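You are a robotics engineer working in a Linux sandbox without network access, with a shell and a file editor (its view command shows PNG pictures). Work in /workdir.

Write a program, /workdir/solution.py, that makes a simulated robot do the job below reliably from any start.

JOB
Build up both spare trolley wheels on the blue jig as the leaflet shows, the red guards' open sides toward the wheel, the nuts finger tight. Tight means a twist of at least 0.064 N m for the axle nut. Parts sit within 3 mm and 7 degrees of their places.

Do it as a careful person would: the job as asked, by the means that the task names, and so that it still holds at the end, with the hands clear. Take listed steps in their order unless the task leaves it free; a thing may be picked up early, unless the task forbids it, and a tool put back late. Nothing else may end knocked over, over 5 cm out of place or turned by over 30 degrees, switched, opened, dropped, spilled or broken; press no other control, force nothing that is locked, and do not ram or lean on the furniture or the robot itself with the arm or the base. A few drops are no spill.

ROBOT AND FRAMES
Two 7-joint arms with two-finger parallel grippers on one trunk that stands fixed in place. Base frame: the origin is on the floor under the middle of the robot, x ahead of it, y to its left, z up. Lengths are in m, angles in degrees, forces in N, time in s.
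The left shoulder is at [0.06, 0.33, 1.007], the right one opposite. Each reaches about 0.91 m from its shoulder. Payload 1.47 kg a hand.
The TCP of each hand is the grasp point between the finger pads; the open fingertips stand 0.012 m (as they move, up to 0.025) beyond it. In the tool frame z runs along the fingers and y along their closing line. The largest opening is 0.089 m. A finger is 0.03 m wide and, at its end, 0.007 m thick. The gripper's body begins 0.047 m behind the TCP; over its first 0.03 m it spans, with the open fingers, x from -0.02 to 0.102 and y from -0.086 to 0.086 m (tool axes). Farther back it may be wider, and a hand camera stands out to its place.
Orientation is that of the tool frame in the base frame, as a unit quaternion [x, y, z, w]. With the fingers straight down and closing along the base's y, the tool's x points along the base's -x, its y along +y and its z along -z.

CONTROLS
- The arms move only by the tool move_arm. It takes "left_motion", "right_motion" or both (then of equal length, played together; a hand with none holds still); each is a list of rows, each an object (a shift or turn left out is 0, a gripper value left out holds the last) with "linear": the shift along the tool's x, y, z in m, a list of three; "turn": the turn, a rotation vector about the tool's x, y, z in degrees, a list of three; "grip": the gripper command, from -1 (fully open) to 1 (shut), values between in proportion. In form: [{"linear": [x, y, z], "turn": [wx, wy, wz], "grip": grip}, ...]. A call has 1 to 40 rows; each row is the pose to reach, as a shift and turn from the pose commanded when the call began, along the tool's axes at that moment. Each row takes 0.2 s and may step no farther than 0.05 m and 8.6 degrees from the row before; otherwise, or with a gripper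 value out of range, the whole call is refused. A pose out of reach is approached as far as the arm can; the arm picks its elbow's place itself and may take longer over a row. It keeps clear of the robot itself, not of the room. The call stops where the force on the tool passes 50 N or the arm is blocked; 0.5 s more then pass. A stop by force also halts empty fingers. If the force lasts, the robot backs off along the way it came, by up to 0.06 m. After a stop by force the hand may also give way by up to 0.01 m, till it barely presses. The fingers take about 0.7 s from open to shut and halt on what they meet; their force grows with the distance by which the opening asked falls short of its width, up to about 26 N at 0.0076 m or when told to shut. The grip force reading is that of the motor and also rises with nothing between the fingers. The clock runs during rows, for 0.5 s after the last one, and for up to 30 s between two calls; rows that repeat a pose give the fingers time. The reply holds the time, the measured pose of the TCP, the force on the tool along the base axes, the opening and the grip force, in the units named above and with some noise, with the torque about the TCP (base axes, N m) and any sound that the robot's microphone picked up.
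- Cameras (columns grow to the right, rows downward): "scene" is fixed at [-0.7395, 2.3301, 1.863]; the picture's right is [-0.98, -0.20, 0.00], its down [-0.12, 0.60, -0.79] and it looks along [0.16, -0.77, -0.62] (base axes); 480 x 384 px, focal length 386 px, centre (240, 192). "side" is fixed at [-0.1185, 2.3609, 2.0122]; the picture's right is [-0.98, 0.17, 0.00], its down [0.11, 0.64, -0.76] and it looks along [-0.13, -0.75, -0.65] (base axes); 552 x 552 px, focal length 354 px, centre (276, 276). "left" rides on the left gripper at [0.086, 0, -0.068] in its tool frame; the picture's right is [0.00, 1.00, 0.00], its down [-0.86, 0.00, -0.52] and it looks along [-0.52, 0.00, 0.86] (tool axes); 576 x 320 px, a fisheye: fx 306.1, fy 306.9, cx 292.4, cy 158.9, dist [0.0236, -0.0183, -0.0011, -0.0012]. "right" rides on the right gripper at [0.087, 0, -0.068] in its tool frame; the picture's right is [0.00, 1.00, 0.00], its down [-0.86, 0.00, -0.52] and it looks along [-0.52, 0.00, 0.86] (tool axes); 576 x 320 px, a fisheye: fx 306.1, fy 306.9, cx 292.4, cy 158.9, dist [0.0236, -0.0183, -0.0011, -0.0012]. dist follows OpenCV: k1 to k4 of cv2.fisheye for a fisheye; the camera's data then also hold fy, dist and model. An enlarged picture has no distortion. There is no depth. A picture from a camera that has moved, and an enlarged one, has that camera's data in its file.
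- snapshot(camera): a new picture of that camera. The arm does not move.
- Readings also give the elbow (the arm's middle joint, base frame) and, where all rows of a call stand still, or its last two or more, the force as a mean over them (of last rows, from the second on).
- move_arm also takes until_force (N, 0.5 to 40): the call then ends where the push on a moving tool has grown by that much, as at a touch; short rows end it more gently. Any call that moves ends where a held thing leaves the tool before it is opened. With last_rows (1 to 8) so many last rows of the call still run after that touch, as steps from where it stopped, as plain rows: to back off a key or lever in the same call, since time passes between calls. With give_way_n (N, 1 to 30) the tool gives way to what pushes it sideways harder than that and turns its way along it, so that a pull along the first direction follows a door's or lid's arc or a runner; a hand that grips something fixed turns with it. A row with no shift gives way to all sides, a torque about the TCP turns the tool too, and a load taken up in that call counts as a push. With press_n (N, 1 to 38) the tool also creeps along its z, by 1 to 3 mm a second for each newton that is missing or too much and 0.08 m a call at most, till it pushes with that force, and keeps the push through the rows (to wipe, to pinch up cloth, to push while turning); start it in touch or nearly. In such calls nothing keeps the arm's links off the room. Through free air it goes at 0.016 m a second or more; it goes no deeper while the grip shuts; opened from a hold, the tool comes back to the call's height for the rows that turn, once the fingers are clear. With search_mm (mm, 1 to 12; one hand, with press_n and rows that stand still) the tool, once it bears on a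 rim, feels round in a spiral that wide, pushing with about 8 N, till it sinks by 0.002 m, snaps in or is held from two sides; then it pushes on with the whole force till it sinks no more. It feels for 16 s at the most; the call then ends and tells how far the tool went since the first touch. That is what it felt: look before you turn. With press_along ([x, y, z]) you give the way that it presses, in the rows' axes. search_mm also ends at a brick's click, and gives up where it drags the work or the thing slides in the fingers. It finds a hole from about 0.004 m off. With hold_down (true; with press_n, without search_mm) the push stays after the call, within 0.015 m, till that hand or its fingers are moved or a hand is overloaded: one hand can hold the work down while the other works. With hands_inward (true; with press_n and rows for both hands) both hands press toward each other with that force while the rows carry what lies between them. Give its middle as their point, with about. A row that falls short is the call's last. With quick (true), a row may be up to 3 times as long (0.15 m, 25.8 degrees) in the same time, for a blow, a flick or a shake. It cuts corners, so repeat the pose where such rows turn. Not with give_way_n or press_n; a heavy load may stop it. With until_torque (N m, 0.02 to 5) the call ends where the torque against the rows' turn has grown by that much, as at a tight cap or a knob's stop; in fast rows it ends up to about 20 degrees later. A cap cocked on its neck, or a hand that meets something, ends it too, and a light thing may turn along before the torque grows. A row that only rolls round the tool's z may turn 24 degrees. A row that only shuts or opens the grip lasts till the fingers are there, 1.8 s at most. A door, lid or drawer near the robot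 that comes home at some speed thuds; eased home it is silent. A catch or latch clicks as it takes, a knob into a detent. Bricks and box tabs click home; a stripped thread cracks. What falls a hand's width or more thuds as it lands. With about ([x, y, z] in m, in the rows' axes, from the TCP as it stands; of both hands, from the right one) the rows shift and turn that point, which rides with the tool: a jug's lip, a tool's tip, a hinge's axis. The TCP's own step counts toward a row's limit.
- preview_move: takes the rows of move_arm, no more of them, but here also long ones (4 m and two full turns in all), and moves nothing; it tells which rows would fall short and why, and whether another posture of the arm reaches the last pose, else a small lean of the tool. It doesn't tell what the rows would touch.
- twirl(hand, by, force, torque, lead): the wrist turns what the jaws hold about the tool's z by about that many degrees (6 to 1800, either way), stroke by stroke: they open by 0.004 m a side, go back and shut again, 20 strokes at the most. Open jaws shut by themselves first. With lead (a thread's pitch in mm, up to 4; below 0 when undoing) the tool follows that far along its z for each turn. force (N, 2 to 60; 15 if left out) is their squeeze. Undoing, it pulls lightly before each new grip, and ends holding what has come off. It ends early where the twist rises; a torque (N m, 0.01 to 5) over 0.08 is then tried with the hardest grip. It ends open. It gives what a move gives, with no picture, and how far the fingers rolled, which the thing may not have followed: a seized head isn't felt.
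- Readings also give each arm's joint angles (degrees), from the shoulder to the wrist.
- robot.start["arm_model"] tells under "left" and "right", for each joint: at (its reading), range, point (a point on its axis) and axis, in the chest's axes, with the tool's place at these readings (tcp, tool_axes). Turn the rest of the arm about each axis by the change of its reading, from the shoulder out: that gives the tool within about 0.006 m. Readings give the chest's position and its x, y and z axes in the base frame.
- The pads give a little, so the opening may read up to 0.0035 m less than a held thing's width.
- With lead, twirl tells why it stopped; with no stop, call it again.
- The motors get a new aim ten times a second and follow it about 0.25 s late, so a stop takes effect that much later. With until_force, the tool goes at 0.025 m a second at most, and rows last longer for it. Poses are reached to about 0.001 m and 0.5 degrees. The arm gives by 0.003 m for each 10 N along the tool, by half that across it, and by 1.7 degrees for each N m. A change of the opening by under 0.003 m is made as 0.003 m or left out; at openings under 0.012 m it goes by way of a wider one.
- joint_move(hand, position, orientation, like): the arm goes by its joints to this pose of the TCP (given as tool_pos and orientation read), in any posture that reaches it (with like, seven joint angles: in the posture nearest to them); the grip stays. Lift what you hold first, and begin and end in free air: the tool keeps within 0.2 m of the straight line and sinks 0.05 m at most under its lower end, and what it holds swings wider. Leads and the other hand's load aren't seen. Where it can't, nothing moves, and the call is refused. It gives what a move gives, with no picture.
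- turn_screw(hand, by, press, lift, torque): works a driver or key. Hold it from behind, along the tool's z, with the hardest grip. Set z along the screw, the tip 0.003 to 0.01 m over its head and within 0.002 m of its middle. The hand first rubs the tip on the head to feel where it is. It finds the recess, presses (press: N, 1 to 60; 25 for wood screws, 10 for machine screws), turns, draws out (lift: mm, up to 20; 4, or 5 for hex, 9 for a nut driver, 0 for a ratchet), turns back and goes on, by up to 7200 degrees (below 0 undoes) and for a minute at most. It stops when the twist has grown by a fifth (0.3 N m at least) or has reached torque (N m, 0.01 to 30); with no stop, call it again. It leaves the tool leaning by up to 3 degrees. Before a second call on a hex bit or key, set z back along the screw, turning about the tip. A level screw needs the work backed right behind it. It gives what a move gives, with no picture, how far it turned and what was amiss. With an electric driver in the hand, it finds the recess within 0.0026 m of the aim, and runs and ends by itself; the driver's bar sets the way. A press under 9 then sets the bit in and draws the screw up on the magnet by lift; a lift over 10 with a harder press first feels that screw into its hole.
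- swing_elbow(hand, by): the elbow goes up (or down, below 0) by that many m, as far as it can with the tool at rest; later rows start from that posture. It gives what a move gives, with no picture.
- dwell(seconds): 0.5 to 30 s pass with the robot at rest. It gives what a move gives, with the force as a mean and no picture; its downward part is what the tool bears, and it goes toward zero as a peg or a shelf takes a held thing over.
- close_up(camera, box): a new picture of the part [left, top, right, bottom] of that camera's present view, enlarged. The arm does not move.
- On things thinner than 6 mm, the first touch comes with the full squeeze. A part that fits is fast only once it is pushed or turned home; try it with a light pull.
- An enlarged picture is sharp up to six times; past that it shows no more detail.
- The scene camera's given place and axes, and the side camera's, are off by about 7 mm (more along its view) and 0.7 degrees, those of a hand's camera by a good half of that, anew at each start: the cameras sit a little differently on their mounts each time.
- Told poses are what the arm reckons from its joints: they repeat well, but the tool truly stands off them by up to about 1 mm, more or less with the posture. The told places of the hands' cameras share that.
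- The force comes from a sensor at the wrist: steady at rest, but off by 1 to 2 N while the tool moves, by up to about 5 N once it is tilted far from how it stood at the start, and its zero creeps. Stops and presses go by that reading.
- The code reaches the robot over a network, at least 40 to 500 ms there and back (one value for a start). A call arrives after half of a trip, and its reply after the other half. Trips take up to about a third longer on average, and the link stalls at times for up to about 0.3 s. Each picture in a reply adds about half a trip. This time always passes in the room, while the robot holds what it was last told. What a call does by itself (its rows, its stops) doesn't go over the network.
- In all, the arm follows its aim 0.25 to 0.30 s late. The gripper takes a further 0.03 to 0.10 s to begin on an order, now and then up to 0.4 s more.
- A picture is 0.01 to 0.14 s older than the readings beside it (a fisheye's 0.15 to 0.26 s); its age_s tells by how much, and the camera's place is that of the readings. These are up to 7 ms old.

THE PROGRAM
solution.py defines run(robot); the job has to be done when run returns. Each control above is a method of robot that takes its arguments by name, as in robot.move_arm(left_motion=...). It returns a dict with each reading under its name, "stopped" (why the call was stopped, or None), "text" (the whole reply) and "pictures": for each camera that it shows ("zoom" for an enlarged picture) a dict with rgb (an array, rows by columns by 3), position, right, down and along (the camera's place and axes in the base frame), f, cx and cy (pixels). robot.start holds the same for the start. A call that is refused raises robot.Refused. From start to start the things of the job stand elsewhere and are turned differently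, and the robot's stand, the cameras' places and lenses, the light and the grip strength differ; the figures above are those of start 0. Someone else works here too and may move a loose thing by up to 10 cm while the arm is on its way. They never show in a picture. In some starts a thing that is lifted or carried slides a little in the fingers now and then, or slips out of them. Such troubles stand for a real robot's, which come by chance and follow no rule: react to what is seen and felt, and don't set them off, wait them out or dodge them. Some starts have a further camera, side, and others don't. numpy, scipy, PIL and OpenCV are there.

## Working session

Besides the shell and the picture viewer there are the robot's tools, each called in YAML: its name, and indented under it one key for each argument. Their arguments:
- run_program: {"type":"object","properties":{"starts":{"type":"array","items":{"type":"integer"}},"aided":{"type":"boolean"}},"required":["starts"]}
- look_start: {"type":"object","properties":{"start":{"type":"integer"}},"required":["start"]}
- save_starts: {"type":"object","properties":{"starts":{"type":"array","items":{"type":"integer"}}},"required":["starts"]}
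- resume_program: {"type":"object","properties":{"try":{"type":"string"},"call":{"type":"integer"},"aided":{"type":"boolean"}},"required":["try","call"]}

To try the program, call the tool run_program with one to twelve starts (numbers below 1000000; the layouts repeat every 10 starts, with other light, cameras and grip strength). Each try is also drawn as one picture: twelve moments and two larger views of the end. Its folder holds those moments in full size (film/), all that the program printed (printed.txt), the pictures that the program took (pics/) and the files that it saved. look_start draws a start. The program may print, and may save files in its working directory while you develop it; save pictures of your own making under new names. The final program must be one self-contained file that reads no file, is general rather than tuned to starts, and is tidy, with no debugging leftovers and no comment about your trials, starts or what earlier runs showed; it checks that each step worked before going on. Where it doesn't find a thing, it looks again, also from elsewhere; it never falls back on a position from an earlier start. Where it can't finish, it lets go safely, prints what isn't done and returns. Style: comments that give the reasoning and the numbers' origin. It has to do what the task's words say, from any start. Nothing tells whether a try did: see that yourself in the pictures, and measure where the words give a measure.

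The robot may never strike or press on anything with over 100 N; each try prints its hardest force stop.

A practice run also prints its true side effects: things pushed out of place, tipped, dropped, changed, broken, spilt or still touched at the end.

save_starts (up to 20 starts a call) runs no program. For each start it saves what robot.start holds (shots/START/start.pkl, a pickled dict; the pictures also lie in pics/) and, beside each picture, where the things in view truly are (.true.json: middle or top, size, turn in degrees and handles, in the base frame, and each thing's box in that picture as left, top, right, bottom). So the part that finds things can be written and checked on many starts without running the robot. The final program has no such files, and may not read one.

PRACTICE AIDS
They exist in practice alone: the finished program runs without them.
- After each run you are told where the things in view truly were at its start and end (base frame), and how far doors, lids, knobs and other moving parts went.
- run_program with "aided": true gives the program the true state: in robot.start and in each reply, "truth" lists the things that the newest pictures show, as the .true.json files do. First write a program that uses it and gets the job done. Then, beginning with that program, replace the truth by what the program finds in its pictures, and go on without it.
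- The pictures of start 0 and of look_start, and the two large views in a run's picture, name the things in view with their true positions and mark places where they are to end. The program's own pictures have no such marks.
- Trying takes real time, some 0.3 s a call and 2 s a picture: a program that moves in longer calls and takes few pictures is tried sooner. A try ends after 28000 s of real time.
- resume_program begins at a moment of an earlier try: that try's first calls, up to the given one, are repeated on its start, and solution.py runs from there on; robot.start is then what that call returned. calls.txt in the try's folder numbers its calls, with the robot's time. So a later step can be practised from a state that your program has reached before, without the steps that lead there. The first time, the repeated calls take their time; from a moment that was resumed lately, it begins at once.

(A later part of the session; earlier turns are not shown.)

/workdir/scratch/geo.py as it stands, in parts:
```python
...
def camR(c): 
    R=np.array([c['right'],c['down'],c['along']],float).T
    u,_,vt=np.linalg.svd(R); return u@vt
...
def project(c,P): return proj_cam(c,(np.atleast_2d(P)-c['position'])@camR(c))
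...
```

View /workdir/scratch/a.png

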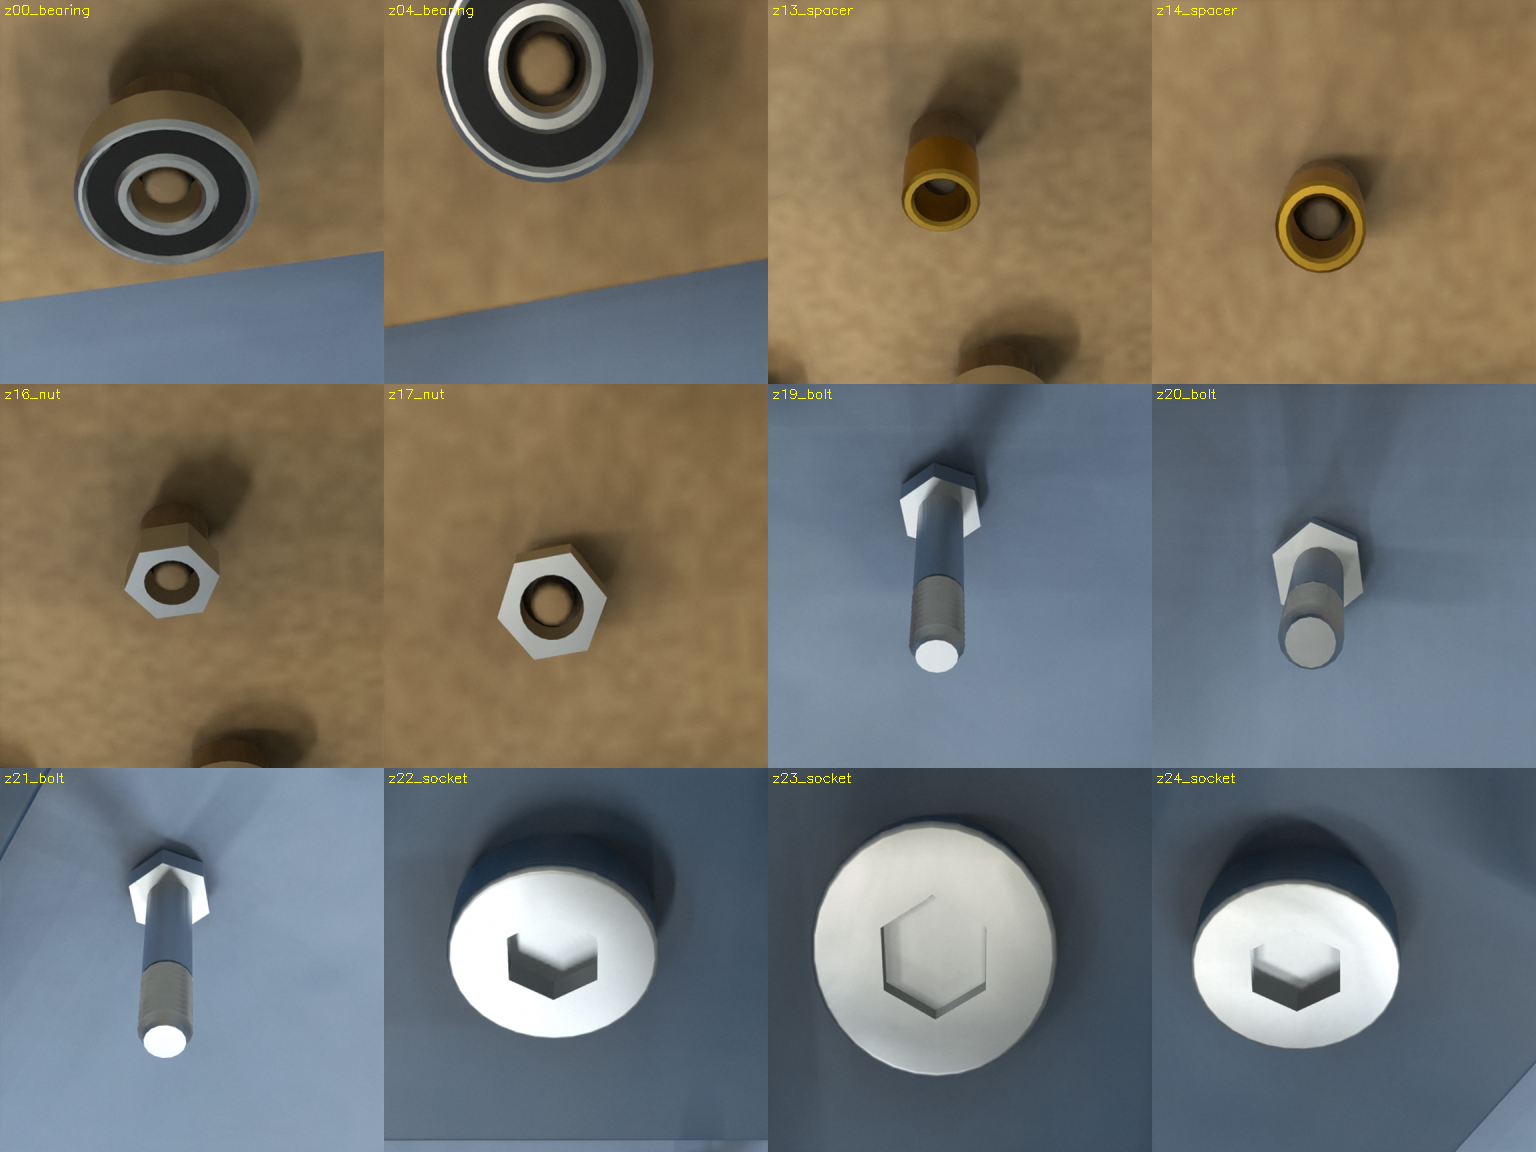

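View /workdir/scratch/b.png

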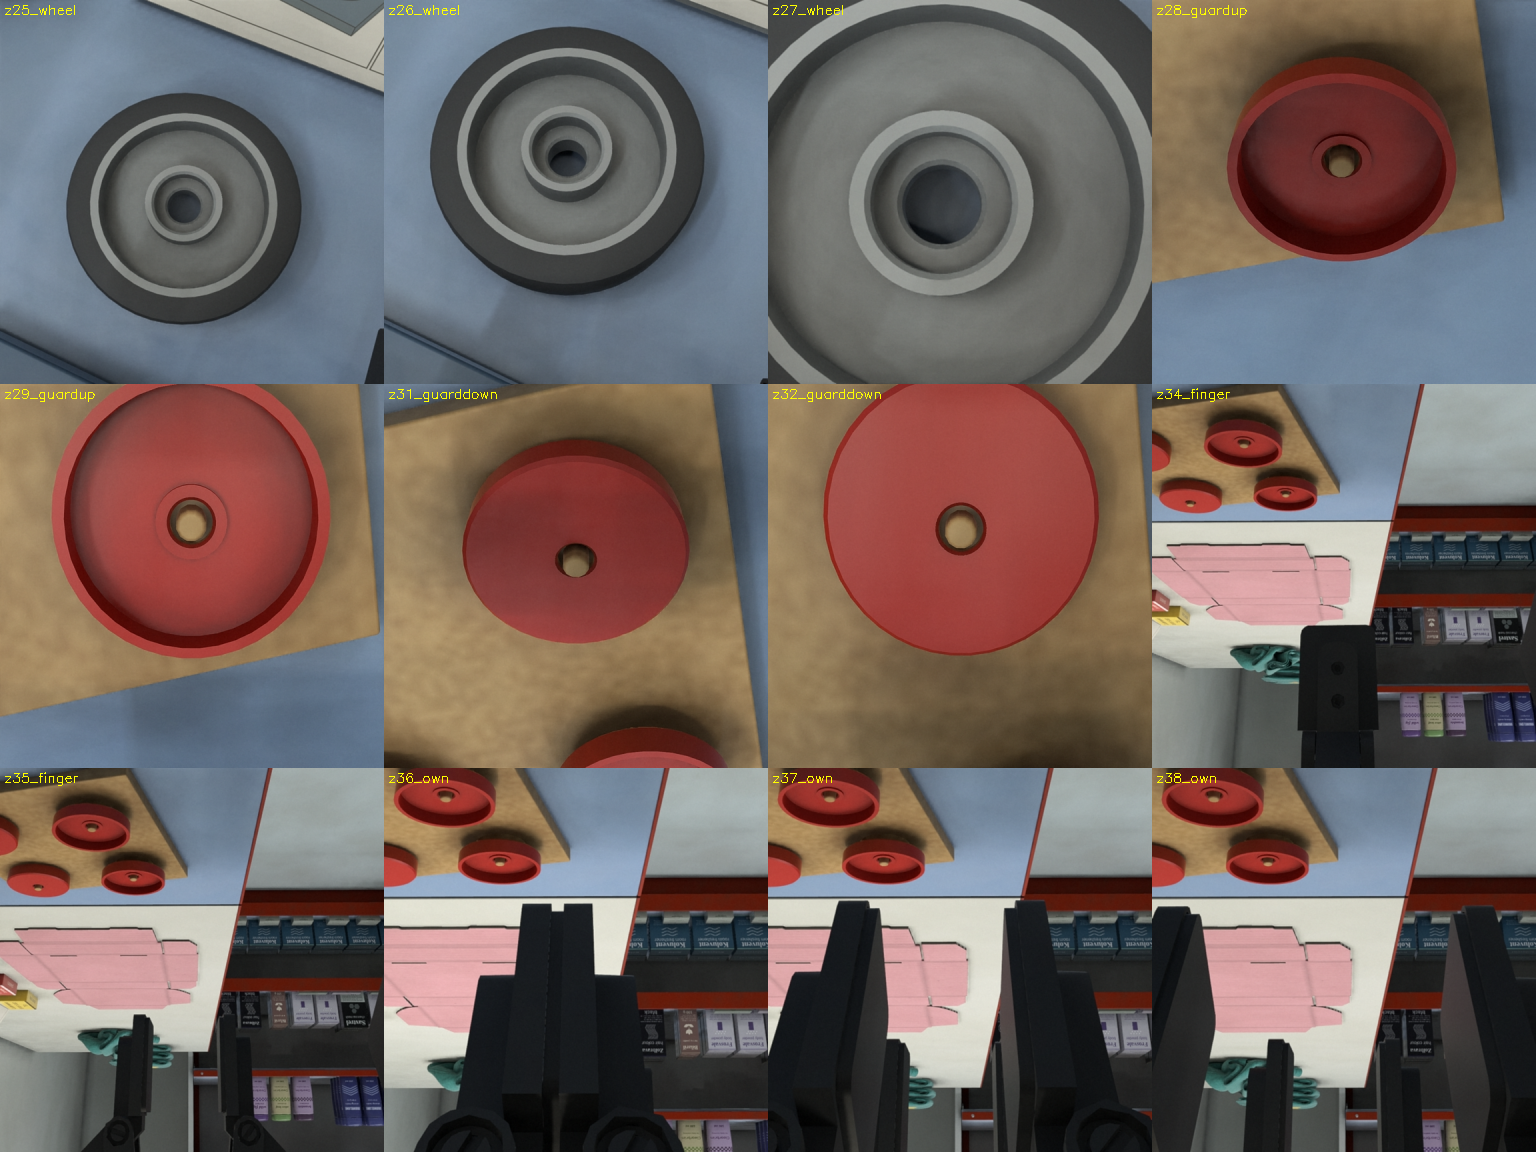

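```bash
cd /workdir/scratch; cat > t2.py <<'E'
from geo import *
from scipy.optimize import least_squares
from scipy.ndimage import gaussian_filter1d
log=pickle.load(open('../runs/005_start0/log.pkl','rb'))
def sample(c,P):
    uv=project(c,P.reshape(-1,3)).astype(np.float32).reshape(P.shape[:-1]+(2,))
    return cv2.remap(c['rgb'].astype(np.float32),uv[...,0],uv[...,1],cv2.INTER_LINEAR,borderValue=(np.nan,)*3)
def coarse(c,P,rings,half=0.012,res=0.0002):
    R=max(r for r,_ in rings)+0.001
    g=np.arange(-half-R,half+R,res); X,Y=np.meshgrid(P[0]+g,P[1]+g,indexing='ij')
    im=sample(c,np.dstack([X,Y,np.full_like(X,P[2])])).mean(2)
    im=cv2.GaussianBlur(np.log(im+10),(0,0),1.5); gx,gy=np.gradient(im); gx=np.nan_to_num(gx); gy=np.nan_to_num(gy)
    m=np.hypot(gx,gy)+0.02; gx/=m; gy/=m
    n=int(R/res); k=np.arange(-n,n+1)*res; A,B=np.meshgrid(k,k,indexing='ij'); rr=np.hypot(A,B)+1e-9
    w=sum(s*np.exp(-0.5*((rr-r)/0.0003)**2)/r for r,s in rings)
    sc=cv2.filter2D(gx,-1,w*A/rr)+cv2.filter2D(gy,-1,w*B/rr)
    i,j=np.unravel_index(sc.argmax(),sc.shape); return np.array([X[i,j],Y[i,j],P[2]])
def circ(c,P,r,sgn,band=0.0006):
    P=np.array(P,float)
    for it in range(3):
        a=np.linspace(0,2*np.pi,180,endpoint=False); d=np.c_[np.cos(a),np.sin(a),0*a]; t=np.linspace(-band,band,41)
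        im=sample(c,P+d[:,None]*(r+t)[None,:,None]).mean(2)
        g=sgn*gaussian_filter1d(im,2,axis=1,order=1,mode='nearest'); ok=np.isfinite(g).all(1); g=np.nan_to_num(g)
        k=np.clip(g.argmax(1),1,39); i=np.arange(180); y0,y1,y2=g[i,k-1],g[i,k],g[i,k+1]
        e=t[k]+(t[1]-t[0])*np.clip(0.5*(y0-y2)/np.minimum(y0-2*y1+y2,-1e-9),-1,1)
        A=np.c_[d[:,:2],np.ones(180)]; w=ok*1.0
        for _ in range(10):
            x=np.linalg.lstsq(A*w[:,None],e*w,rcond=None)[0]; res=e-A@x; w=ok/np.sqrt(1+(res/0.00005)**2)
        P[:2]+=x[:2]; r+=x[2]
    return P,r,np.median(abs(res[ok]))
if __name__=='__main__':
    obs=[]
    for e in log[:13]:
        c=e['pic']; P=coarse(c,np.array(e['P']),[(0.0096,1),(0.006,-1)],half=0.015)
        best=None
        P1,r1,s1=circ(c,P,0.0096,1,0.001); P2,r2,s2=circ(c,P1,r1*0.62,-1)
        print((P1*1000).round(2),round(r1*1000,3),round(s1*1000,3),(P2*1000).round(2),round(r2*1000,3),round(s2*1000,3),e['state']['right_joint angles'])
        obs.append((c['position'],camR(c),camR(c).T@(P1-c['position'])/r1))
    def f(x,o=obs):
        out=[]
        for C,R,q in o:
            out.append(C+R@(x[:3]+Rot.from_rotvec(x[3:6]).apply(q*x[9]))-x[6:9])
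        return np.concatenate(out)*1000
    s=least_squares(lambda x:np.r_[f(x),x[:3]*10],np.r_[np.zeros(6),0.637,-0.28,0.765,0.0096],x_scale=0.001)
    print((s.x[:3]*1000).round(2),np.degrees(s.x[3:6]).round(3),(s.x[6:]*1000).round(3)); print(f(s.x).reshape(-1,3).round(2))
    print(np.sqrt(np.diag(np.linalg.inv(s.jac.T@s.jac)))*1000*0.1)
E
python3 t2.py
```

```text
[ 635.02 -276.84  765.  ] 9.453 0.044 [ 634.98 -276.9   765.  ] 6.103 0.033 [11.9, 32.1, -8.0, 100.9, 5.8, 47.3, 1.2]
[ 634.97 -276.93  765.  ] 9.533 0.047 [ 634.93 -276.98  765.  ] 6.034 0.044 [12.9, 25.6, -8.2, 111.5, 5.2, 43.2, 1.6]
[ 634.68 -276.26  765.  ] 9.493 0.045 [ 634.63 -276.25  765.  ] 6.06 0.034 [16.2, 26.4, -7.2, 110.4, 4.7, 43.4, 6.3]
[ 634.48 -276.56  765.  ] 9.924 0.013 [ 634.71 -276.87  765.  ] 6.075 0.037 [9.4, 25.2, -8.8, 112.2, 5.3, 42.9, -2.6]
[ 634.46 -276.6   765.  ] 9.699 0.038 [ 634.52 -277.14  765.  ] 5.944 0.05 [13.7, 18.1, -8.2, 121.0, 3.6, 41.1, 3.1]
[ 634.94 -276.88  765.  ] 9.497 0.036 [ 634.91 -276.97  765.  ] 6.059 0.042 [11.7, 28.0, -7.9, 98.6, 4.4, 54.0, 2.3]
[ 633.18 -280.58  765.  ] 9.455 0.031 [ 633.16 -280.63  765.  ] 6.132 0.028 [1.9, 32.0, 3.5, 100.9, -2.2, 47.3, -53.6]
[ 635.02 -283.44  765.  ] 9.42 0.036 [ 635.06 -283.48  765.  ] 6.098 0.029 [-6.5, 32.7, 13.3, 100.6, -9.7, 47.8, -108.9]
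[ 633.4  -280.28  765.  ] 9.687 0.09 [ 633.17 -280.42  765.  ] 6.053 0.038 [0.3, 29.2, 2.4, 105.4, -1.5, 45.5, -56.6]
[ 635.25 -276.87  765.  ] 9.481 0.038 [ 635.22 -276.95  765.  ] 6.083 0.04 [11.6, 30.1, -7.8, 100.5, 5.0, 49.6, 1.7]
[ 638.66 -276.46  765.  ] 9.905 0.009 [ 638.66 -276.45  765.  ] 5.703 0.005 [20.7, 33.3, -18.1, 100.7, 12.9, 48.0, 56.7]
[ 640.7  -280.47  765.  ] 9.445 0.067 [ 640.74 -280.43  765.  ] 6.102 0.032 [31.0, 36.2, -30.5, 100.0, 23.0, 50.2, 110.3]
[ 638.77 -276.6   765.  ] 9.916 0.009 [ 638.97 -276.94  765.  ] 6.033 0.056 [24.5, 31.4, -19.0, 104.2, 13.3, 46.5, 58.9]
[  -1.22   70.37 -125.16] [-1.577  2.118  1.347] [ 637.016 -280.946  912.101    9.457]
[[-0.76  0.49 -1.18]
 [-0.35  0.38 -1.4 ]
 [-0.81  1.26 -0.14]
 [ 1.24 -0.72  1.17]
 [-1.28  0.66 -0.36]
 [-0.93 -1.12 -0.45]
 [ 0.11 -0.57 -1.14]
 [ 0.35  0.33 -1.6 ]
 [ 0.93  1.17  0.61]
 [-0.72 -0.13 -0.84]
 [ 1.53 -1.44  3.66]
 [ 0.19  0.77 -1.33]
 [ 0.49 -1.08  2.98]]
[0.16338916 3.86540548 6.45876789 1.00661311 1.21905131 1.21448265
 0.03640374 0.03686729 7.53432397 0.00841404]
```

```bash
cd /workdir/scratch; cat > t3.py <<'E'
from t2 import *
import matplotlib; matplotlib.use('Agg'); import matplotlib.pyplot as plt
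fig,ax=plt.subplots(2,1,figsize=(15,9))
for e in log[:13]:
    c=e['pic']; P=coarse(c,np.array(e['P']),[(0.0096,1),(0.006,-1)],half=0.015)
    P,r2,s2=circ(c,P,0.006,-1)
    a=np.linspace(0,2*np.pi,180,endpoint=False); d=np.c_[np.cos(a),np.sin(a),0*a]; t=np.arange(0.003,0.012,0.00002)
    im=sample(c,P+d[:,None]*t[None,:,None]).mean(2)
    ax[0].plot(t*1000,np.nanmedian(im,0)); ax[1].plot(t*1000,np.nanmean(abs(gaussian_filter1d(im,2,axis=1,order=1)),0))
for a in ax: a.grid(); a.set_xticks(np.arange(3,12,0.5))
plt.tight_layout(); plt.savefig('a.png',dpi=70)
E
python3 t3.py 2>&1 | tail -3
```

```text
    import matplotlib; matplotlib.use('Agg'); import matplotlib.pyplot as plt
    ^^^^^^^^^^^^^^^^^
ModuleNotFoundError: No module named 'matplotlib'
```

```bash
cd /workdir/scratch; cat > t3.py <<'E'
from t2 import *
ims=[]
for e in log[:13]:
    c=e['pic']; P=coarse(c,np.array(e['P']),[(0.0096,1),(0.006,-1)],half=0.015)
    P,r2,s2=circ(c,P,0.006,-1)
    a=np.linspace(0,2*np.pi,60,endpoint=False); d=np.c_[np.cos(a),np.sin(a),0*a]; t=np.arange(0.003,0.012,0.00001)
    ims.append(np.nan_to_num(sample(c,P+d[:,None]*t[None,:,None])))
im=np.vstack([np.zeros((20,len(t),3))]+ims).astype(np.uint8)
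for r in range(3,12): cv2.putText(im,str(r),((r-3)*100,14),0,0.5,(255,255,0),1); im[:20,(r-3)*100]=255
cv2.imwrite('a.png',im[:,:,::-1])
E
python3 t3.py 2>&1 | tail -3
```

```text
(no output)
```

View /workdir/scratch/a.png

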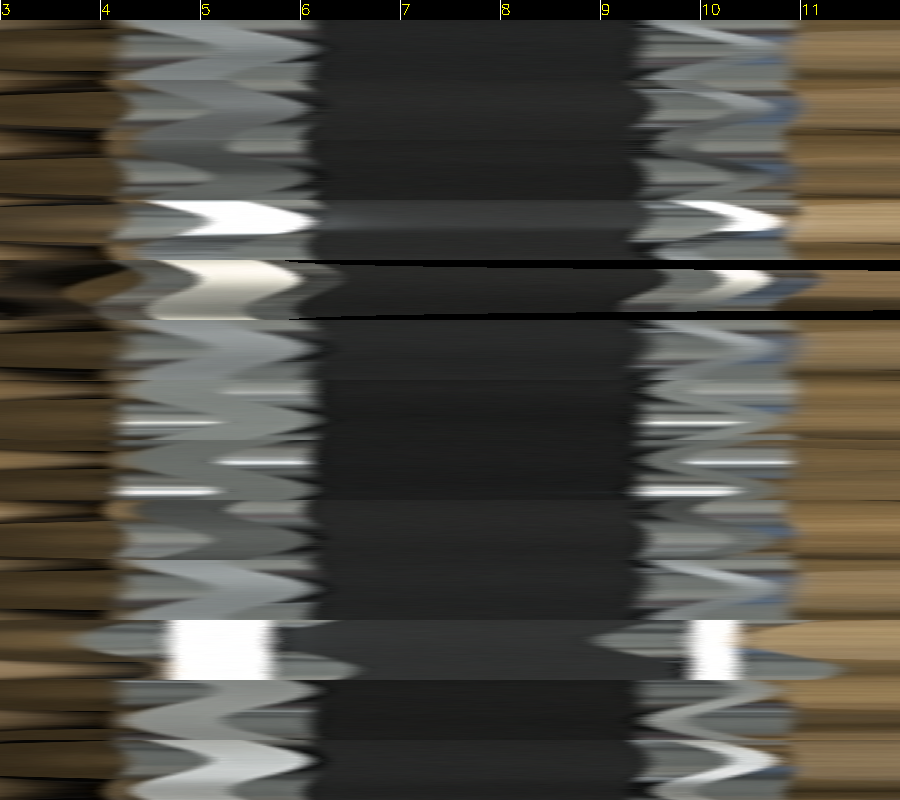

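```bash
cd /workdir; mkdir -p src; cat > src/a_head.py <<'E'
import itertools

import cv2
import numpy as np
from scipy import ndimage
from scipy.optimize import least_squares
from scipy.spatial.transform import Rotation

MM = 0.001
UP = np.array([0.0, 0.0, 1.0])


def rot(vector):
    """Rotation matrix of a rotation vector in radians."""
    return Rotation.from_rotvec(vector).as_matrix()


def rot_z(degrees):
    return rot(UP * np.radians(degrees))


def unit(v):
    return v / np.maximum(np.linalg.norm(v, axis=-1, keepdims=True), 1e-12)


def wrap(angle, period=360.0):
    return (angle + period / 2) % period - period / 2


def at_height(point, z):
    return np.array([point[0], point[1], z])


def apart(a, b):
    """Distance of two points in plan."""
    return float(np.hypot(a[0] - b[0], a[1] - b[1]))

E
cat > src/b_view.py <<'E'

# ---------------------------------------------------------------- pictures

class View:
    """A picture with its camera's place and axes (columns: right, down, along)."""

    def __init__(self, picture, place, axes, blind=()):
        self.rgb = picture["rgb"]
        self.focal = np.array([picture["f"], picture.get("fy", picture["f"])])
        self.centre = np.array([picture["cx"], picture["cy"]])
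        self.dist = picture.get("dist")
        self.place, self.axes = place, axes
        self.blind = blind  # boxes (centre, axes, half sizes) that hide things: the fingers
        self._slopes = {}

    def _bend(self, angle):
        return 1 + sum(k * angle ** (2 * i + 2) for i, k in enumerate(self.dist))

    def project(self, points):
        q = (np.asarray(points) - self.place) @ self.axes
        if self.dist is None:
            return q[..., :2] / np.maximum(q[..., 2:], 1e-6) * self.focal + self.centre
        off_axis = np.maximum(np.hypot(q[..., 0], q[..., 1]), 1e-12)
        angle = np.minimum(np.arctan2(off_axis, q[..., 2]), 1.4)
        return q[..., :2] * (angle * self._bend(angle) / off_axis)[..., None] * self.focal + self.centre

    def rays(self, pixels):
        m = (np.asarray(pixels, float) - self.centre) / self.focal
        depth = np.ones(m.shape[:-1])
        if self.dist is not None:
            bent = angle = np.maximum(np.linalg.norm(m, axis=-1), 1e-9)
            for _ in range(8):
                angle = bent / self._bend(angle)
            depth = bent / np.tan(angle)
        return unit(np.concatenate([m, depth[..., None]], -1)) @ self.axes.T

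    def on_level(self, pixels, z):
        d = self.rays(pixels)
        return self.place + d * ((z - self.place[2]) / d[..., 2:])

    def shows(self, points, margin=3):
        """Which points lie in the picture and are not behind a finger."""
        uv = self.project(points)
        seen = ((uv > margin) & (uv < np.array(self.rgb.shape[1::-1]) - 1 - margin)).all(-1)
        for centre, axes, half in self.blind:
            eye, d = (self.place - centre) @ axes, (points - self.place) @ axes
            d = np.where(abs(d) < 1e-9, 1e-9, d)
            a, b = (-half - eye) / d, (half - eye) / d
            enter, leave = np.minimum(a, b).max(-1), np.maximum(a, b).min(-1)
            seen &= ~((enter < leave) & (enter < 1) & (leave > 0))
        return seen

    def colours(self, points):
        return pick_pixels(self.rgb.astype(np.float32), self.project(points))

    def slopes(self, blur):
        """Colour gradients along columns and rows, in units of the picture's grain.

        The square root evens out the contrast of dark and bright parts."""
        if blur not in self._slopes:
            tone = cv2.GaussianBlur(np.sqrt(self.rgb.astype(np.float32) + 4), (0, 0), blur)
            du, dv = (cv2.Sobel(tone, -1, a, 1 - a) / 8 for a in (1, 0))
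            grain = np.median(np.sqrt((du ** 2 + dv ** 2).sum(-1))) + 0.003
            self._slopes[blur] = du / grain, dv / grain
        return self._slopes[blur]


def pick_pixels(image, uv):
    """Interpolated picture values at an array of pixel places."""
    flat = uv.reshape(-1, 2)
    planes = np.moveaxis(np.atleast_3d(image), -1, 0)
    values = [ndimage.map_coordinates(p, flat.T[::-1], order=1, mode="nearest") for p in planes]
    return np.stack(values, -1).reshape(uv.shape[:-1] + (-1,))


# ---------------------------------------------------------------- edge models

def hex_radius(x, y):
    """Half the width across flats of the hexagon through (x, y); its flats face the x axis."""
    return np.maximum(abs(x), abs(x) * 0.5 + abs(y) * np.sqrt(0.75))


class Shape:
    """A part as its edges, in mm about its own z axis, from its foot.

    Each body is a closed outline of (radius, height) corners.  A third entry "hex" makes that
    corner a hexagon of this half width across flats; "plain" marks a corner that shows no edge."""

    def __init__(self, *bodies):
        self.bodies = [[(c[0] * MM, c[1] * MM, c[2] if len(c) > 2 else "round") for c in b] for b in bodies]
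        self.radius = max(c[0] for b in self.bodies for c in b)
        self.height = max(c[1] for b in self.bodies for c in b)
        self.six_sided = any(c[2] == "hex" for b in self.bodies for c in b)

    def contains(self, p):
        radii = {False: np.hypot(p[..., 0], p[..., 1]), True: hex_radius(p[..., 0], p[..., 1])}
        z, solid = p[..., 2], False
        for body in self.bodies:
            odd = np.zeros(z.shape, bool)  # crossings of the outline on the way outward
            for (r0, z0, k0), (r1, z1, k1) in zip(body, body[1:] + body[:1]):
                if z0 != z1:
                    wall = r0 + (z - z0) * (r1 - r0) / (z1 - z0)
                    odd ^= ((z0 > z) != (z1 > z)) & (radii[k0 == k1 == "hex"] < wall)
            solid = solid | odd
        return solid

    def edges(self, eye, pitch):
        """Points and directions, every pitch or so, of the edges in sight from eye."""
        runs = []

        def line(a, b):
            n = int(np.linalg.norm(b - a) / pitch) + 1
            runs.append((a + (b - a) * ((np.arange(n) + 0.5) / n)[:, None], np.tile(unit(b - a), (n, 1))))

        def around(r, z, angle):
            return np.stack([r * np.cos(angle), r * np.sin(angle), np.full_like(angle, z)], -1)

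        corners = np.radians(np.arange(30.0, 391.0, 60.0))
        for body in self.bodies:
            for (r, z, kind), (r1, z1, kind1) in zip(body, body[1:] + body[:1]):
                if kind == "hex":
                    ring = around(r / np.sqrt(0.75), z, corners)
                    for a, b in zip(ring, ring[1:]):
                        line(a, b)
                        if kind1 == "hex" and z1 != z:
                            line(a, at_height(a, z1))
                elif kind == "round" and r > 0:
                    angle = np.linspace(0, 2 * np.pi, int(2 * np.pi * r / pitch) + 6, endpoint=False)
                    runs.append((around(r, z, angle), around(1.0, 0.0, angle + np.pi / 2)))
                if "hex" not in (kind, kind1) and r == r1 > 0 and z1 > z and np.hypot(*eye[:2]) > r:
                    grazing = np.arctan2(eye[1], eye[0]) + np.arccos(r / np.hypot(*eye[:2])) * np.array([-1, 1])
                    for a in around(r, z, grazing):
                        line(a, at_height(a, z1))
        points, tangents = (np.concatenate(x) for x in zip(*runs))
        steps = np.geomspace(0.2 * MM, 2 * self.radius + self.height, 40)
        hidden = self.contains(points[:, None] + unit(eye - points)[:, None] * steps[:, None]).any(1)
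        return points[~hidden], tangents[~hidden]


def outline(view, shape, place, axes, gap=5.0):
    """The shape's edges that the view shows, gap pixels apart: own points and picture normals."""
    pitch = gap * np.linalg.norm(place - view.place) / view.focal[0]
    points, tangents = shape.edges((view.place - place) @ axes, pitch)
    keep = view.shows(points @ axes.T + place)
    points, tangents = points[keep], tangents[keep]
    along = unit(view.project((points + 1e-5 * tangents) @ axes.T + place) - view.project(points @ axes.T + place))
    return points, along[:, ::-1] * [1, -1]


def edge_maps(view, blur, count=12):
    """For each of count directions, how clearly an edge crosses it at each pixel (0 to 1)."""
    key = ("maps", blur)
    if key not in view._slopes:
        du, dv = view.slopes(blur)
        uu, uv, vv = (du * du).sum(-1), (du * dv).sum(-1), (dv * dv).sum(-1)
        power = uu + vv + 1e-9
        weight = np.sqrt(power) / (np.sqrt(power) + 4.0)
        view._slopes[key] = [weight * ((uu * np.cos(a) ** 2 + uv * np.sin(2 * a) + vv * np.sin(a) ** 2) / power) ** 3
                             for a in np.arange(count) * np.pi / count]
    return view._slopes[key]


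def slide_over(view, shape, place, axes, reach, blur=1.5):
    """Shift the shape's outline over the picture by up to reach (m); best place and its score."""
    points, normals = outline(view, shape, place, axes)
    if len(points) < 12:
        return place, 0.0
    maps = edge_maps(view, blur)
    span = int(reach * view.focal[0] / np.linalg.norm(place - view.place)) + 2
    maps = [np.pad(m, span) for m in maps]
    uv = np.rint(view.project(points @ axes.T + place)).astype(int)
    ways = np.rint(np.arctan2(normals[:, 1], normals[:, 0]) / np.pi * len(maps)).astype(int) % len(maps)
    score = sum(maps[w][v:v + 2 * span + 1, u:u + 2 * span + 1] for (u, v), w in zip(uv, ways)) / len(uv)
    dv, du = np.unravel_index(score.argmax(), score.shape)
    middle = points.mean(0) @ axes.T + place
    return place + view.on_level(view.project(middle) + [du - span, dv - span], middle[2]) - middle, score.max()


def nearest_edges(view, uv, normals, span, blur=1.0):
    """The picture's edge within span pixels along each normal: its offset and clearness (0 to 1)."""
    t = np.arange(-span - 0.5, span + 0.51, 0.5)
    du, dv = (pick_pixels(g, uv[:, None] + normals[:, None] * t[:, None]) for g in view.slopes(blur))
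    nu, nv = normals[:, None, :1], normals[:, None, 1:]
    across, along = np.linalg.norm(du * nu + dv * nv, axis=-1), np.linalg.norm(dv * nu - du * nv, axis=-1)
    mid = across[:, 1:-1]
    peak = (mid >= across[:, :-2]) & (mid > across[:, 2:]) & (along[:, 1:-1] < 0.5 * mid)
    clear = peak * mid ** 2 / (mid ** 2 + 4.0 ** 2)
    rows, k = np.arange(len(uv)), (clear * np.exp(-(t[1:-1] / span) ** 2)).argmax(1)
    a, b, c = (across[rows, k + i] for i in range(3))
    return t[k + 1] + 0.25 * np.clip((a - c) / np.minimum(a - 2 * b + c, -1e-9), -2, 2), clear[rows, k]


class Fit:
    """Where a shape was found: its foot, its axes and the share of its edges that the picture bears out."""

    def __init__(self, place, axes, support):
        self.place, self.axes, self.support = place, axes, support

    @property
    def yaw(self):
        return float(np.degrees(np.arctan2(self.axes[1, 0], self.axes[0, 0])))

    @property
    def tilt(self):
        return float(np.degrees(np.arccos(np.clip(self.axes[2, 2], -1, 1))))


def refine(views, shape, place, axes, z_slack=0.0, tilt_slack=0.0, spans=(4, 3, 2, 2)):
    """Draw the shape's edges onto those of the pictures.

    Height and tilt are held to the given ones within their slack (m, degrees)."""
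    tilt_slack = np.radians(tilt_slack)
    slack = np.array([1.0, 1.0, z_slack, tilt_slack, tilt_slack, float(shape.six_sided)]) + 1e-9
    x, support = np.zeros(6), 0.0

    def posed(points, x):
        return points @ (rot(x[3:]) @ axes).T + place + x[:3]

    for span in spans:
        slopes, offsets, clears = [], [], []
        for view in views:
            points, normals = outline(view, shape, place + x[:3], rot(x[3:]) @ axes, gap=3.0)
            if len(points):
                uv = view.project(posed(points, x))
                offset, clear = nearest_edges(view, uv, normals, span)
                slopes.append(np.stack([((view.project(posed(points, x + d)) - uv) * normals).sum(1) / 1e-6
                                        for d in np.eye(6) * 1e-6], 1))
                offsets.append(offset)
                clears.append(clear)
        if sum(map(len, offsets)) < 12:
            return Fit(place, axes, 0.0)
        slope, offset, clear = np.concatenate(slopes), np.concatenate(offsets), np.concatenate(clears)
        miss = np.zeros_like(offset)
        for _ in range(6):
            # Errors of neighbouring points go together, so all of them count as some 30 of half a pixel.
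            weight = clear / (1 + (miss / (0.3 * span)) ** 2) ** 2 * 120 / len(offset)
            step = np.linalg.solve((slope.T * weight) @ slope + np.diag(slack ** -2.0),
                                   slope.T @ (weight * offset) - x / slack ** 2)
            miss = offset - slope @ step
        x, support = x + step, float(np.mean(clear * (abs(miss) < 1.0)))
    return Fit(place + x[:3], rot(x[3:]) @ axes, support)


def locate(view, shape, place, reach, axes=np.eye(3), yaws=(0,), z_slack=0.0, tilt_slack=0.0):
    """Find a shape within reach of place in one picture, trying these turns about its own axis."""
    trials = [slide_over(view, shape, place, axes @ rot_z(yaw), reach) + (axes @ rot_z(yaw),) for yaw in yaws]
    place, _, axes = max(trials, key=lambda trial: trial[1])
    place, _ = slide_over(view, shape, place, axes, min(reach, 2 * MM))
    return refine([view], shape, place, axes, z_slack, tilt_slack)

E
cat > scratch/lib.py <<'E'
import glob,os,pickle,sys
_d=os.path.dirname(os.path.abspath(__file__))
for _f in sorted(glob.glob(_d+'/../src/*.py')): exec(compile(open(_f).read(),_f,'exec'))
np.set_printoptions(suppress=True,linewidth=170)
def told(c):
    u,_,vt=np.linalg.svd(np.array([c['right'],c['down'],c['along']],float).T); return np.array(c['position'],float),u@vt
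def mkview(c,X=np.zeros(6),blind=()):
    C,R=told(c); return View(c,C+R@X[:3],R@rot(X[3:6]),blind)
def overlay(v,shape,f,col=(0,255,0),im=None,gap=5):
    im=v.rgb.copy() if im is None else im
    p,n=outline(v,shape,f.place,f.axes,gap)
    for u,w in np.rint(v.project(p@f.axes.T+f.place)).astype(int): im[w,u]=col
    return im
def crop(v,im,P,h=150):
    u,w=np.rint(v.project(P)).astype(int); im=np.pad(im,((h,h),(h,h),(0,0))); u=np.clip(u,0,im.shape[1]-2*h);w=np.clip(w,0,im.shape[0]-2*h); return im[w:w+2*h,u:u+2*h]
def sheet(ims,cols,name='a.png',scale=1):
    ims=list(ims)
    while len(ims)%cols: ims.append(np.zeros_like(ims[0]))
    a=np.vstack([np.hstack(ims[i:i+cols]) for i in range(0,len(ims),cols)])
    if scale!=1: a=cv2.resize(a,None,fx=scale,fy=scale,interpolation=cv2.INTER_AREA if scale<1 else cv2.INTER_CUBIC)
    cv2.imwrite(os.path.join(_d,name),a[:,:,::-1])
E
cd scratch; cat > t4.py <<'E'
from lib import *
import time
log=pickle.load(open('../runs/005_start0/log.pkl','rb'))
B=Shape([(4.2,0,'plain'),(11,0,'plain'),(11,6.5),(10.5,7),(9.9,7),(9.4,6.5),(6.2,6.5),(5.7,7),(4.7,7),(4.2,6.5)])
X=np.zeros(6)
for rnd in range(2):
    obs=[];ims=[]
    for e in log[:13]:
        t=time.time()
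        v=mkview(e['pic'],X); f=locate(v,B,np.array(e['P'])-[0,0,0.007],0.012,z_slack=0.005)
        f=refine([v],B,f.place,f.axes,0.005)
        top=f.place+[0,0,0.007]
        if rnd: print((top*1000).round(2),round(f.support,2),round(time.time()-t,2))
        C,R=told(e['pic']); obs.append((C,R,v.axes.T@(top-v.place)))
    def res(x):
        out=[]
        for C,R,q in obs:
            d=C+R@(x[:3]+rot(x[3:6])@q*x[9])-x[6:9]; u=R@unit(q); out.append(d-0.7*u*(u@d))
        return np.concatenate(out)*1000
    s=least_squares(lambda x:np.r_[res(x),(x[8]-0.765)*300],np.r_[np.zeros(6),0.637,-0.28,0.765,1],x_scale=0.001)
    X=s.x[:6]
    print((s.x[:3]*1000).round(2),np.degrees(s.x[3:6]).round(3),(s.x[6:]*1000).round(3))
print(res(s.x).reshape(-1,3).round(2).T)
print(np.sqrt(np.diag(np.linalg.inv(s.jac.T@s.jac)))*1000*0.1); print(repr(X))
E
python3 t4.py
```

```text
[ 3.37 -2.33 -1.49] [-0.098  0.01   0.064] [ 637.002 -280.255  764.992 1001.831]
[ 637.15 -280.23  765.27] 0.69 0.2
[ 637.25 -280.32  765.41] 0.64 0.24
[ 636.91 -279.88  765.27] 0.68 0.21
[ 637.17 -280.03  765.31] 0.68 0.2
[ 637.   -280.34  765.53] 0.81 0.18
[ 636.93 -280.3   765.09] 0.68 0.16
[ 637.25 -280.27  765.49] 0.62 0.2
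[ 636.98 -280.13  764.98] 0.61 0.2
[ 637.21 -280.17  765.27] 0.65 0.24
[ 637.41 -280.27  765.33] 0.67 0.21
[ 637.03 -280.35  765.19] 0.69 0.21
[ 636.82 -280.5   765.1 ] 0.66 0.21
[ 637.14 -280.57  765.25] 0.73 0.24
[ 3.37 -2.32 -1.49] [-0.094  0.009  0.064] [ 637.001 -280.254  764.991 1002.262]
[[-0.05  0.08 -0.21  0.07 -0.04 -0.15  0.11  0.02  0.12  0.15 -0.04 -0.09  0.06]
 [ 0.04 -0.05  0.28  0.32 -0.08 -0.04 -0.24  0.04 -0.04 -0.01  0.04 -0.09 -0.16]
 [ 0.03  0.03  0.01  0.09  0.08 -0.04  0.17 -0.12  0.   -0.05  0.   -0.12 -0.06]]
[0.23167005 0.27343229 0.31954103 1.54534213 1.70767413 1.26447498 0.03949638 0.04142504 0.33323961 1.19996276]
array([ 0.00336643, -0.00232183, -0.00148846, -0.00163415,  0.00016132,  0.00111674])
```

```bash
cd /workdir/scratch; cat > t5.py <<'E'
from lib import *
log=pickle.load(open('../runs/005_start0/log.pkl','rb'))
X=np.array([ 0.00336643, -0.00232183, -0.00148846, -0.00163415,  0.00016132,  0.00111674])
def fitdims(name,views,make,p0,place,yaws=(0,),reach=0.008,zs=0.003):
    p=np.array(p0,float); S=make(*p)
    fs=[locate(v,S,np.array(place),reach,yaws=yaws) for v in views]
    for span in (6,5,4,3,2,2,2):
        S=make(*p); fs=[refine([v],S,f.place,f.axes,zs,spans=(span,)) for v,f in zip(views,fs)]
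        J=[];r=[];W=[]
        for k,(v,f) in enumerate(zip(views,fs)):
            pts,n=outline(v,S,f.place,f.axes,3); uv=v.project(pts@f.axes.T+f.place); o,c=nearest_edges(v,uv,n,span)
            j=np.zeros((len(pts),len(p)+3*len(views)))
            for i in range(len(p)):
                q=p.copy(); q[i]+=0.01; p2,_=outline(v,make(*q),f.place,f.axes,3)
                from scipy.spatial import cKDTree
                d,ix=cKDTree(p2).query(pts); u2=v.project(p2[ix]@f.axes.T+f.place)
                j[:,i]=((u2-uv)*n).sum(1)/0.01*(d<0.0005)
            for i in range(3): j[:,len(p)+3*k+i]=((v.project(pts@f.axes.T+f.place+np.eye(3)[i]*1e-5)-uv)*n).sum(1)/0.01*(i<2 or zs>0)
            J.append(j); r.append(o); W.append(c/(1+(o/span*2)**2))
        J=np.vstack(J); r=np.concatenate(r); W=np.concatenate(W)
        x=np.linalg.solve((J.T*W)@J+np.eye(J.shape[1])*3,J.T@(W*r)); p+=x[:len(p)]
    print(name,p.round(2))
    for f in fs: print('   ',(f.place*1000).round(2),round(f.yaw,1),round(f.support,2))
    return [(v,S,f) for v,f in zip(views,fs)]
V=lambda n,X=X:[mkview(e['pic'],X) for e in log if e['name']==n]
ims=[]
def show(o,h=140,k=(0,1)):
    for i in k:
        v,S,f=o[i]; ims.append(cv2.resize(crop(v,overlay(v,S,f),f.place+UP*S.height/2,h),(380,380),interpolation=cv2.INTER_AREA if h>190 else cv2.INTER_CUBIC))
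show(fitdims('spacer',V('spacer'),lambda a,b,c,d,h:Shape([(a,0,'plain'),(6,0),(6,10-h),(c,10),(b,10),(a,10-d)]),[4.3,4.7,5.7,0.4,0.4],[0.695,-0.27,0.758]),110)
show(fitdims('nut',V('nut'),lambda a,h:Shape([(a,0,'plain'),(6.5,0,'hex'),(6.5,h,'hex'),(a,h)]),[4.2,6.5],[0.704,-0.325,0.758],range(0,60,6)),110)
show(fitdims('bolt',V('bolt'),lambda hh,r,ht,L,c,rt:Shape([(0,0),(6.5,0,'hex'),(6.5,hh,'hex'),(0,hh)],[(0,hh),(r,hh,'plain'),(r,ht),(r,L-c),(rt,L),(0,L)]),[5.3,3.9,26,42.3,1,3],[0.605,-0.129,0.74],range(0,60,6)),190)
show(fitdims('socket',V('socket'),lambda a,d,R,c,hb:Shape([(0,0),(R,0,'plain'),(R,hb),(R,24-c),(R-c,24),(a,24,'hex'),(a,24-d,'hex'),(0,24-d)]),[6.8,5,15,0.5,14],[0.685,-0.10,0.74],range(0,60,6),zs=0),190)
show(fitdims('wheel',V('wheel'),lambda rb,cb,rp,cp,rh,d,ri,ro,ct,h2:Shape([(rb,7,'plain'),(rb,0,'plain'),(45,0,'plain'),(45,24-h2),(45-ct,24),(ro,24),(ri,24),(ri,24-d),(rh,24-d),(rh,24),(rp+cp,24),(rp,24-cp),(rp,17),(rb+cb,17),(rb,17-cb)]),[6.8,0.7,11.3,0.7,15,9,33,36,3,3],[0.81,0.03,0.74]),288,(1,2))
show(fitdims('gup',V('guardup',np.zeros(6)),lambda a,c,rb,hb,hf,ri,cc:Shape([(a,0,'plain'),(26-cc,0,'plain'),(26,cc),(26,9),(ri,9),(ri,hf),(rb,hf),(rb,hb),(a+c,hb),(a,hb-c)]),[4.4,0.4,7,3,2,23.7,1],[0.615,0.172,0.758],reach=0.012),220,(0,))
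show(fitdims('gdown',V('guarddown',np.zeros(6)),lambda a,c,cc,ch:Shape([(a,6),(26,6,'plain'),(26,0),(26,9-ch),(26-cc,9),(a+c,9),(a,9-c)]),[4.4,0.4,1,1],[0.699,0.192,0.752],reach=0.012),220,(0,))
sheet(ims,4)
E
python3 t5.py
```

```text
spacer [4.12 4.57 5.55 0.66 0.58]
    [ 696.59 -270.19  761.45] -0.0 0.81
    [ 694.63 -270.37  761.01] 0.0 0.86
    [ 694.9  -272.04  760.89] -0.0 0.82
nut [4.26 6.4 ]
    [ 704.57 -325.1   758.61] 10.1 0.87
    [ 704.01 -325.03  758.86] 10.1 0.89
    [ 704.21 -325.99  758.81] 10.2 0.92
bolt [ 4.73  3.94 27.54 41.67  2.35  2.98]
    [ 605.56 -128.81  741.61] 38.5 0.87
    [ 604.94 -128.58  741.53] 38.4 0.84
    [ 605.26 -129.5   741.54] 38.7 0.86
socket [ 6.72  5.02 15.35  0.35 13.86]
    [683.99 -99.9  740.  ] 30.2 0.35
    [684.36 -99.98 740.  ] 30.5 0.46
    [ 684.09 -100.57  740.  ] 21.9 0.22
wheel [ 6.75  0.43 11.61  0.25 14.99  5.11 32.86 36.01  0.7   1.14]
    [811.02  30.89 739.43] -0.0 0.36
    [811.83  31.3  735.77] 0.0 0.63
    [809.51  29.91 738.27] 0.0 0.26
gup [ 4.23  0.59  6.98  3.01  1.96 23.75  0.96]
    [615.11 172.21 754.91] 0.0 0.83
    [615.48 172.37 755.25] -0.0 0.9
    [614.55 171.07 754.75] 0.0 0.79
gdown [4.54 0.17 0.95 1.17]
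    [702.02 191.98 751.93] -0.0 0.4
    [700.01 191.99 751.52] 0.0 0.42
    [698.43 190.91 749.19] 0.0 0.75
```

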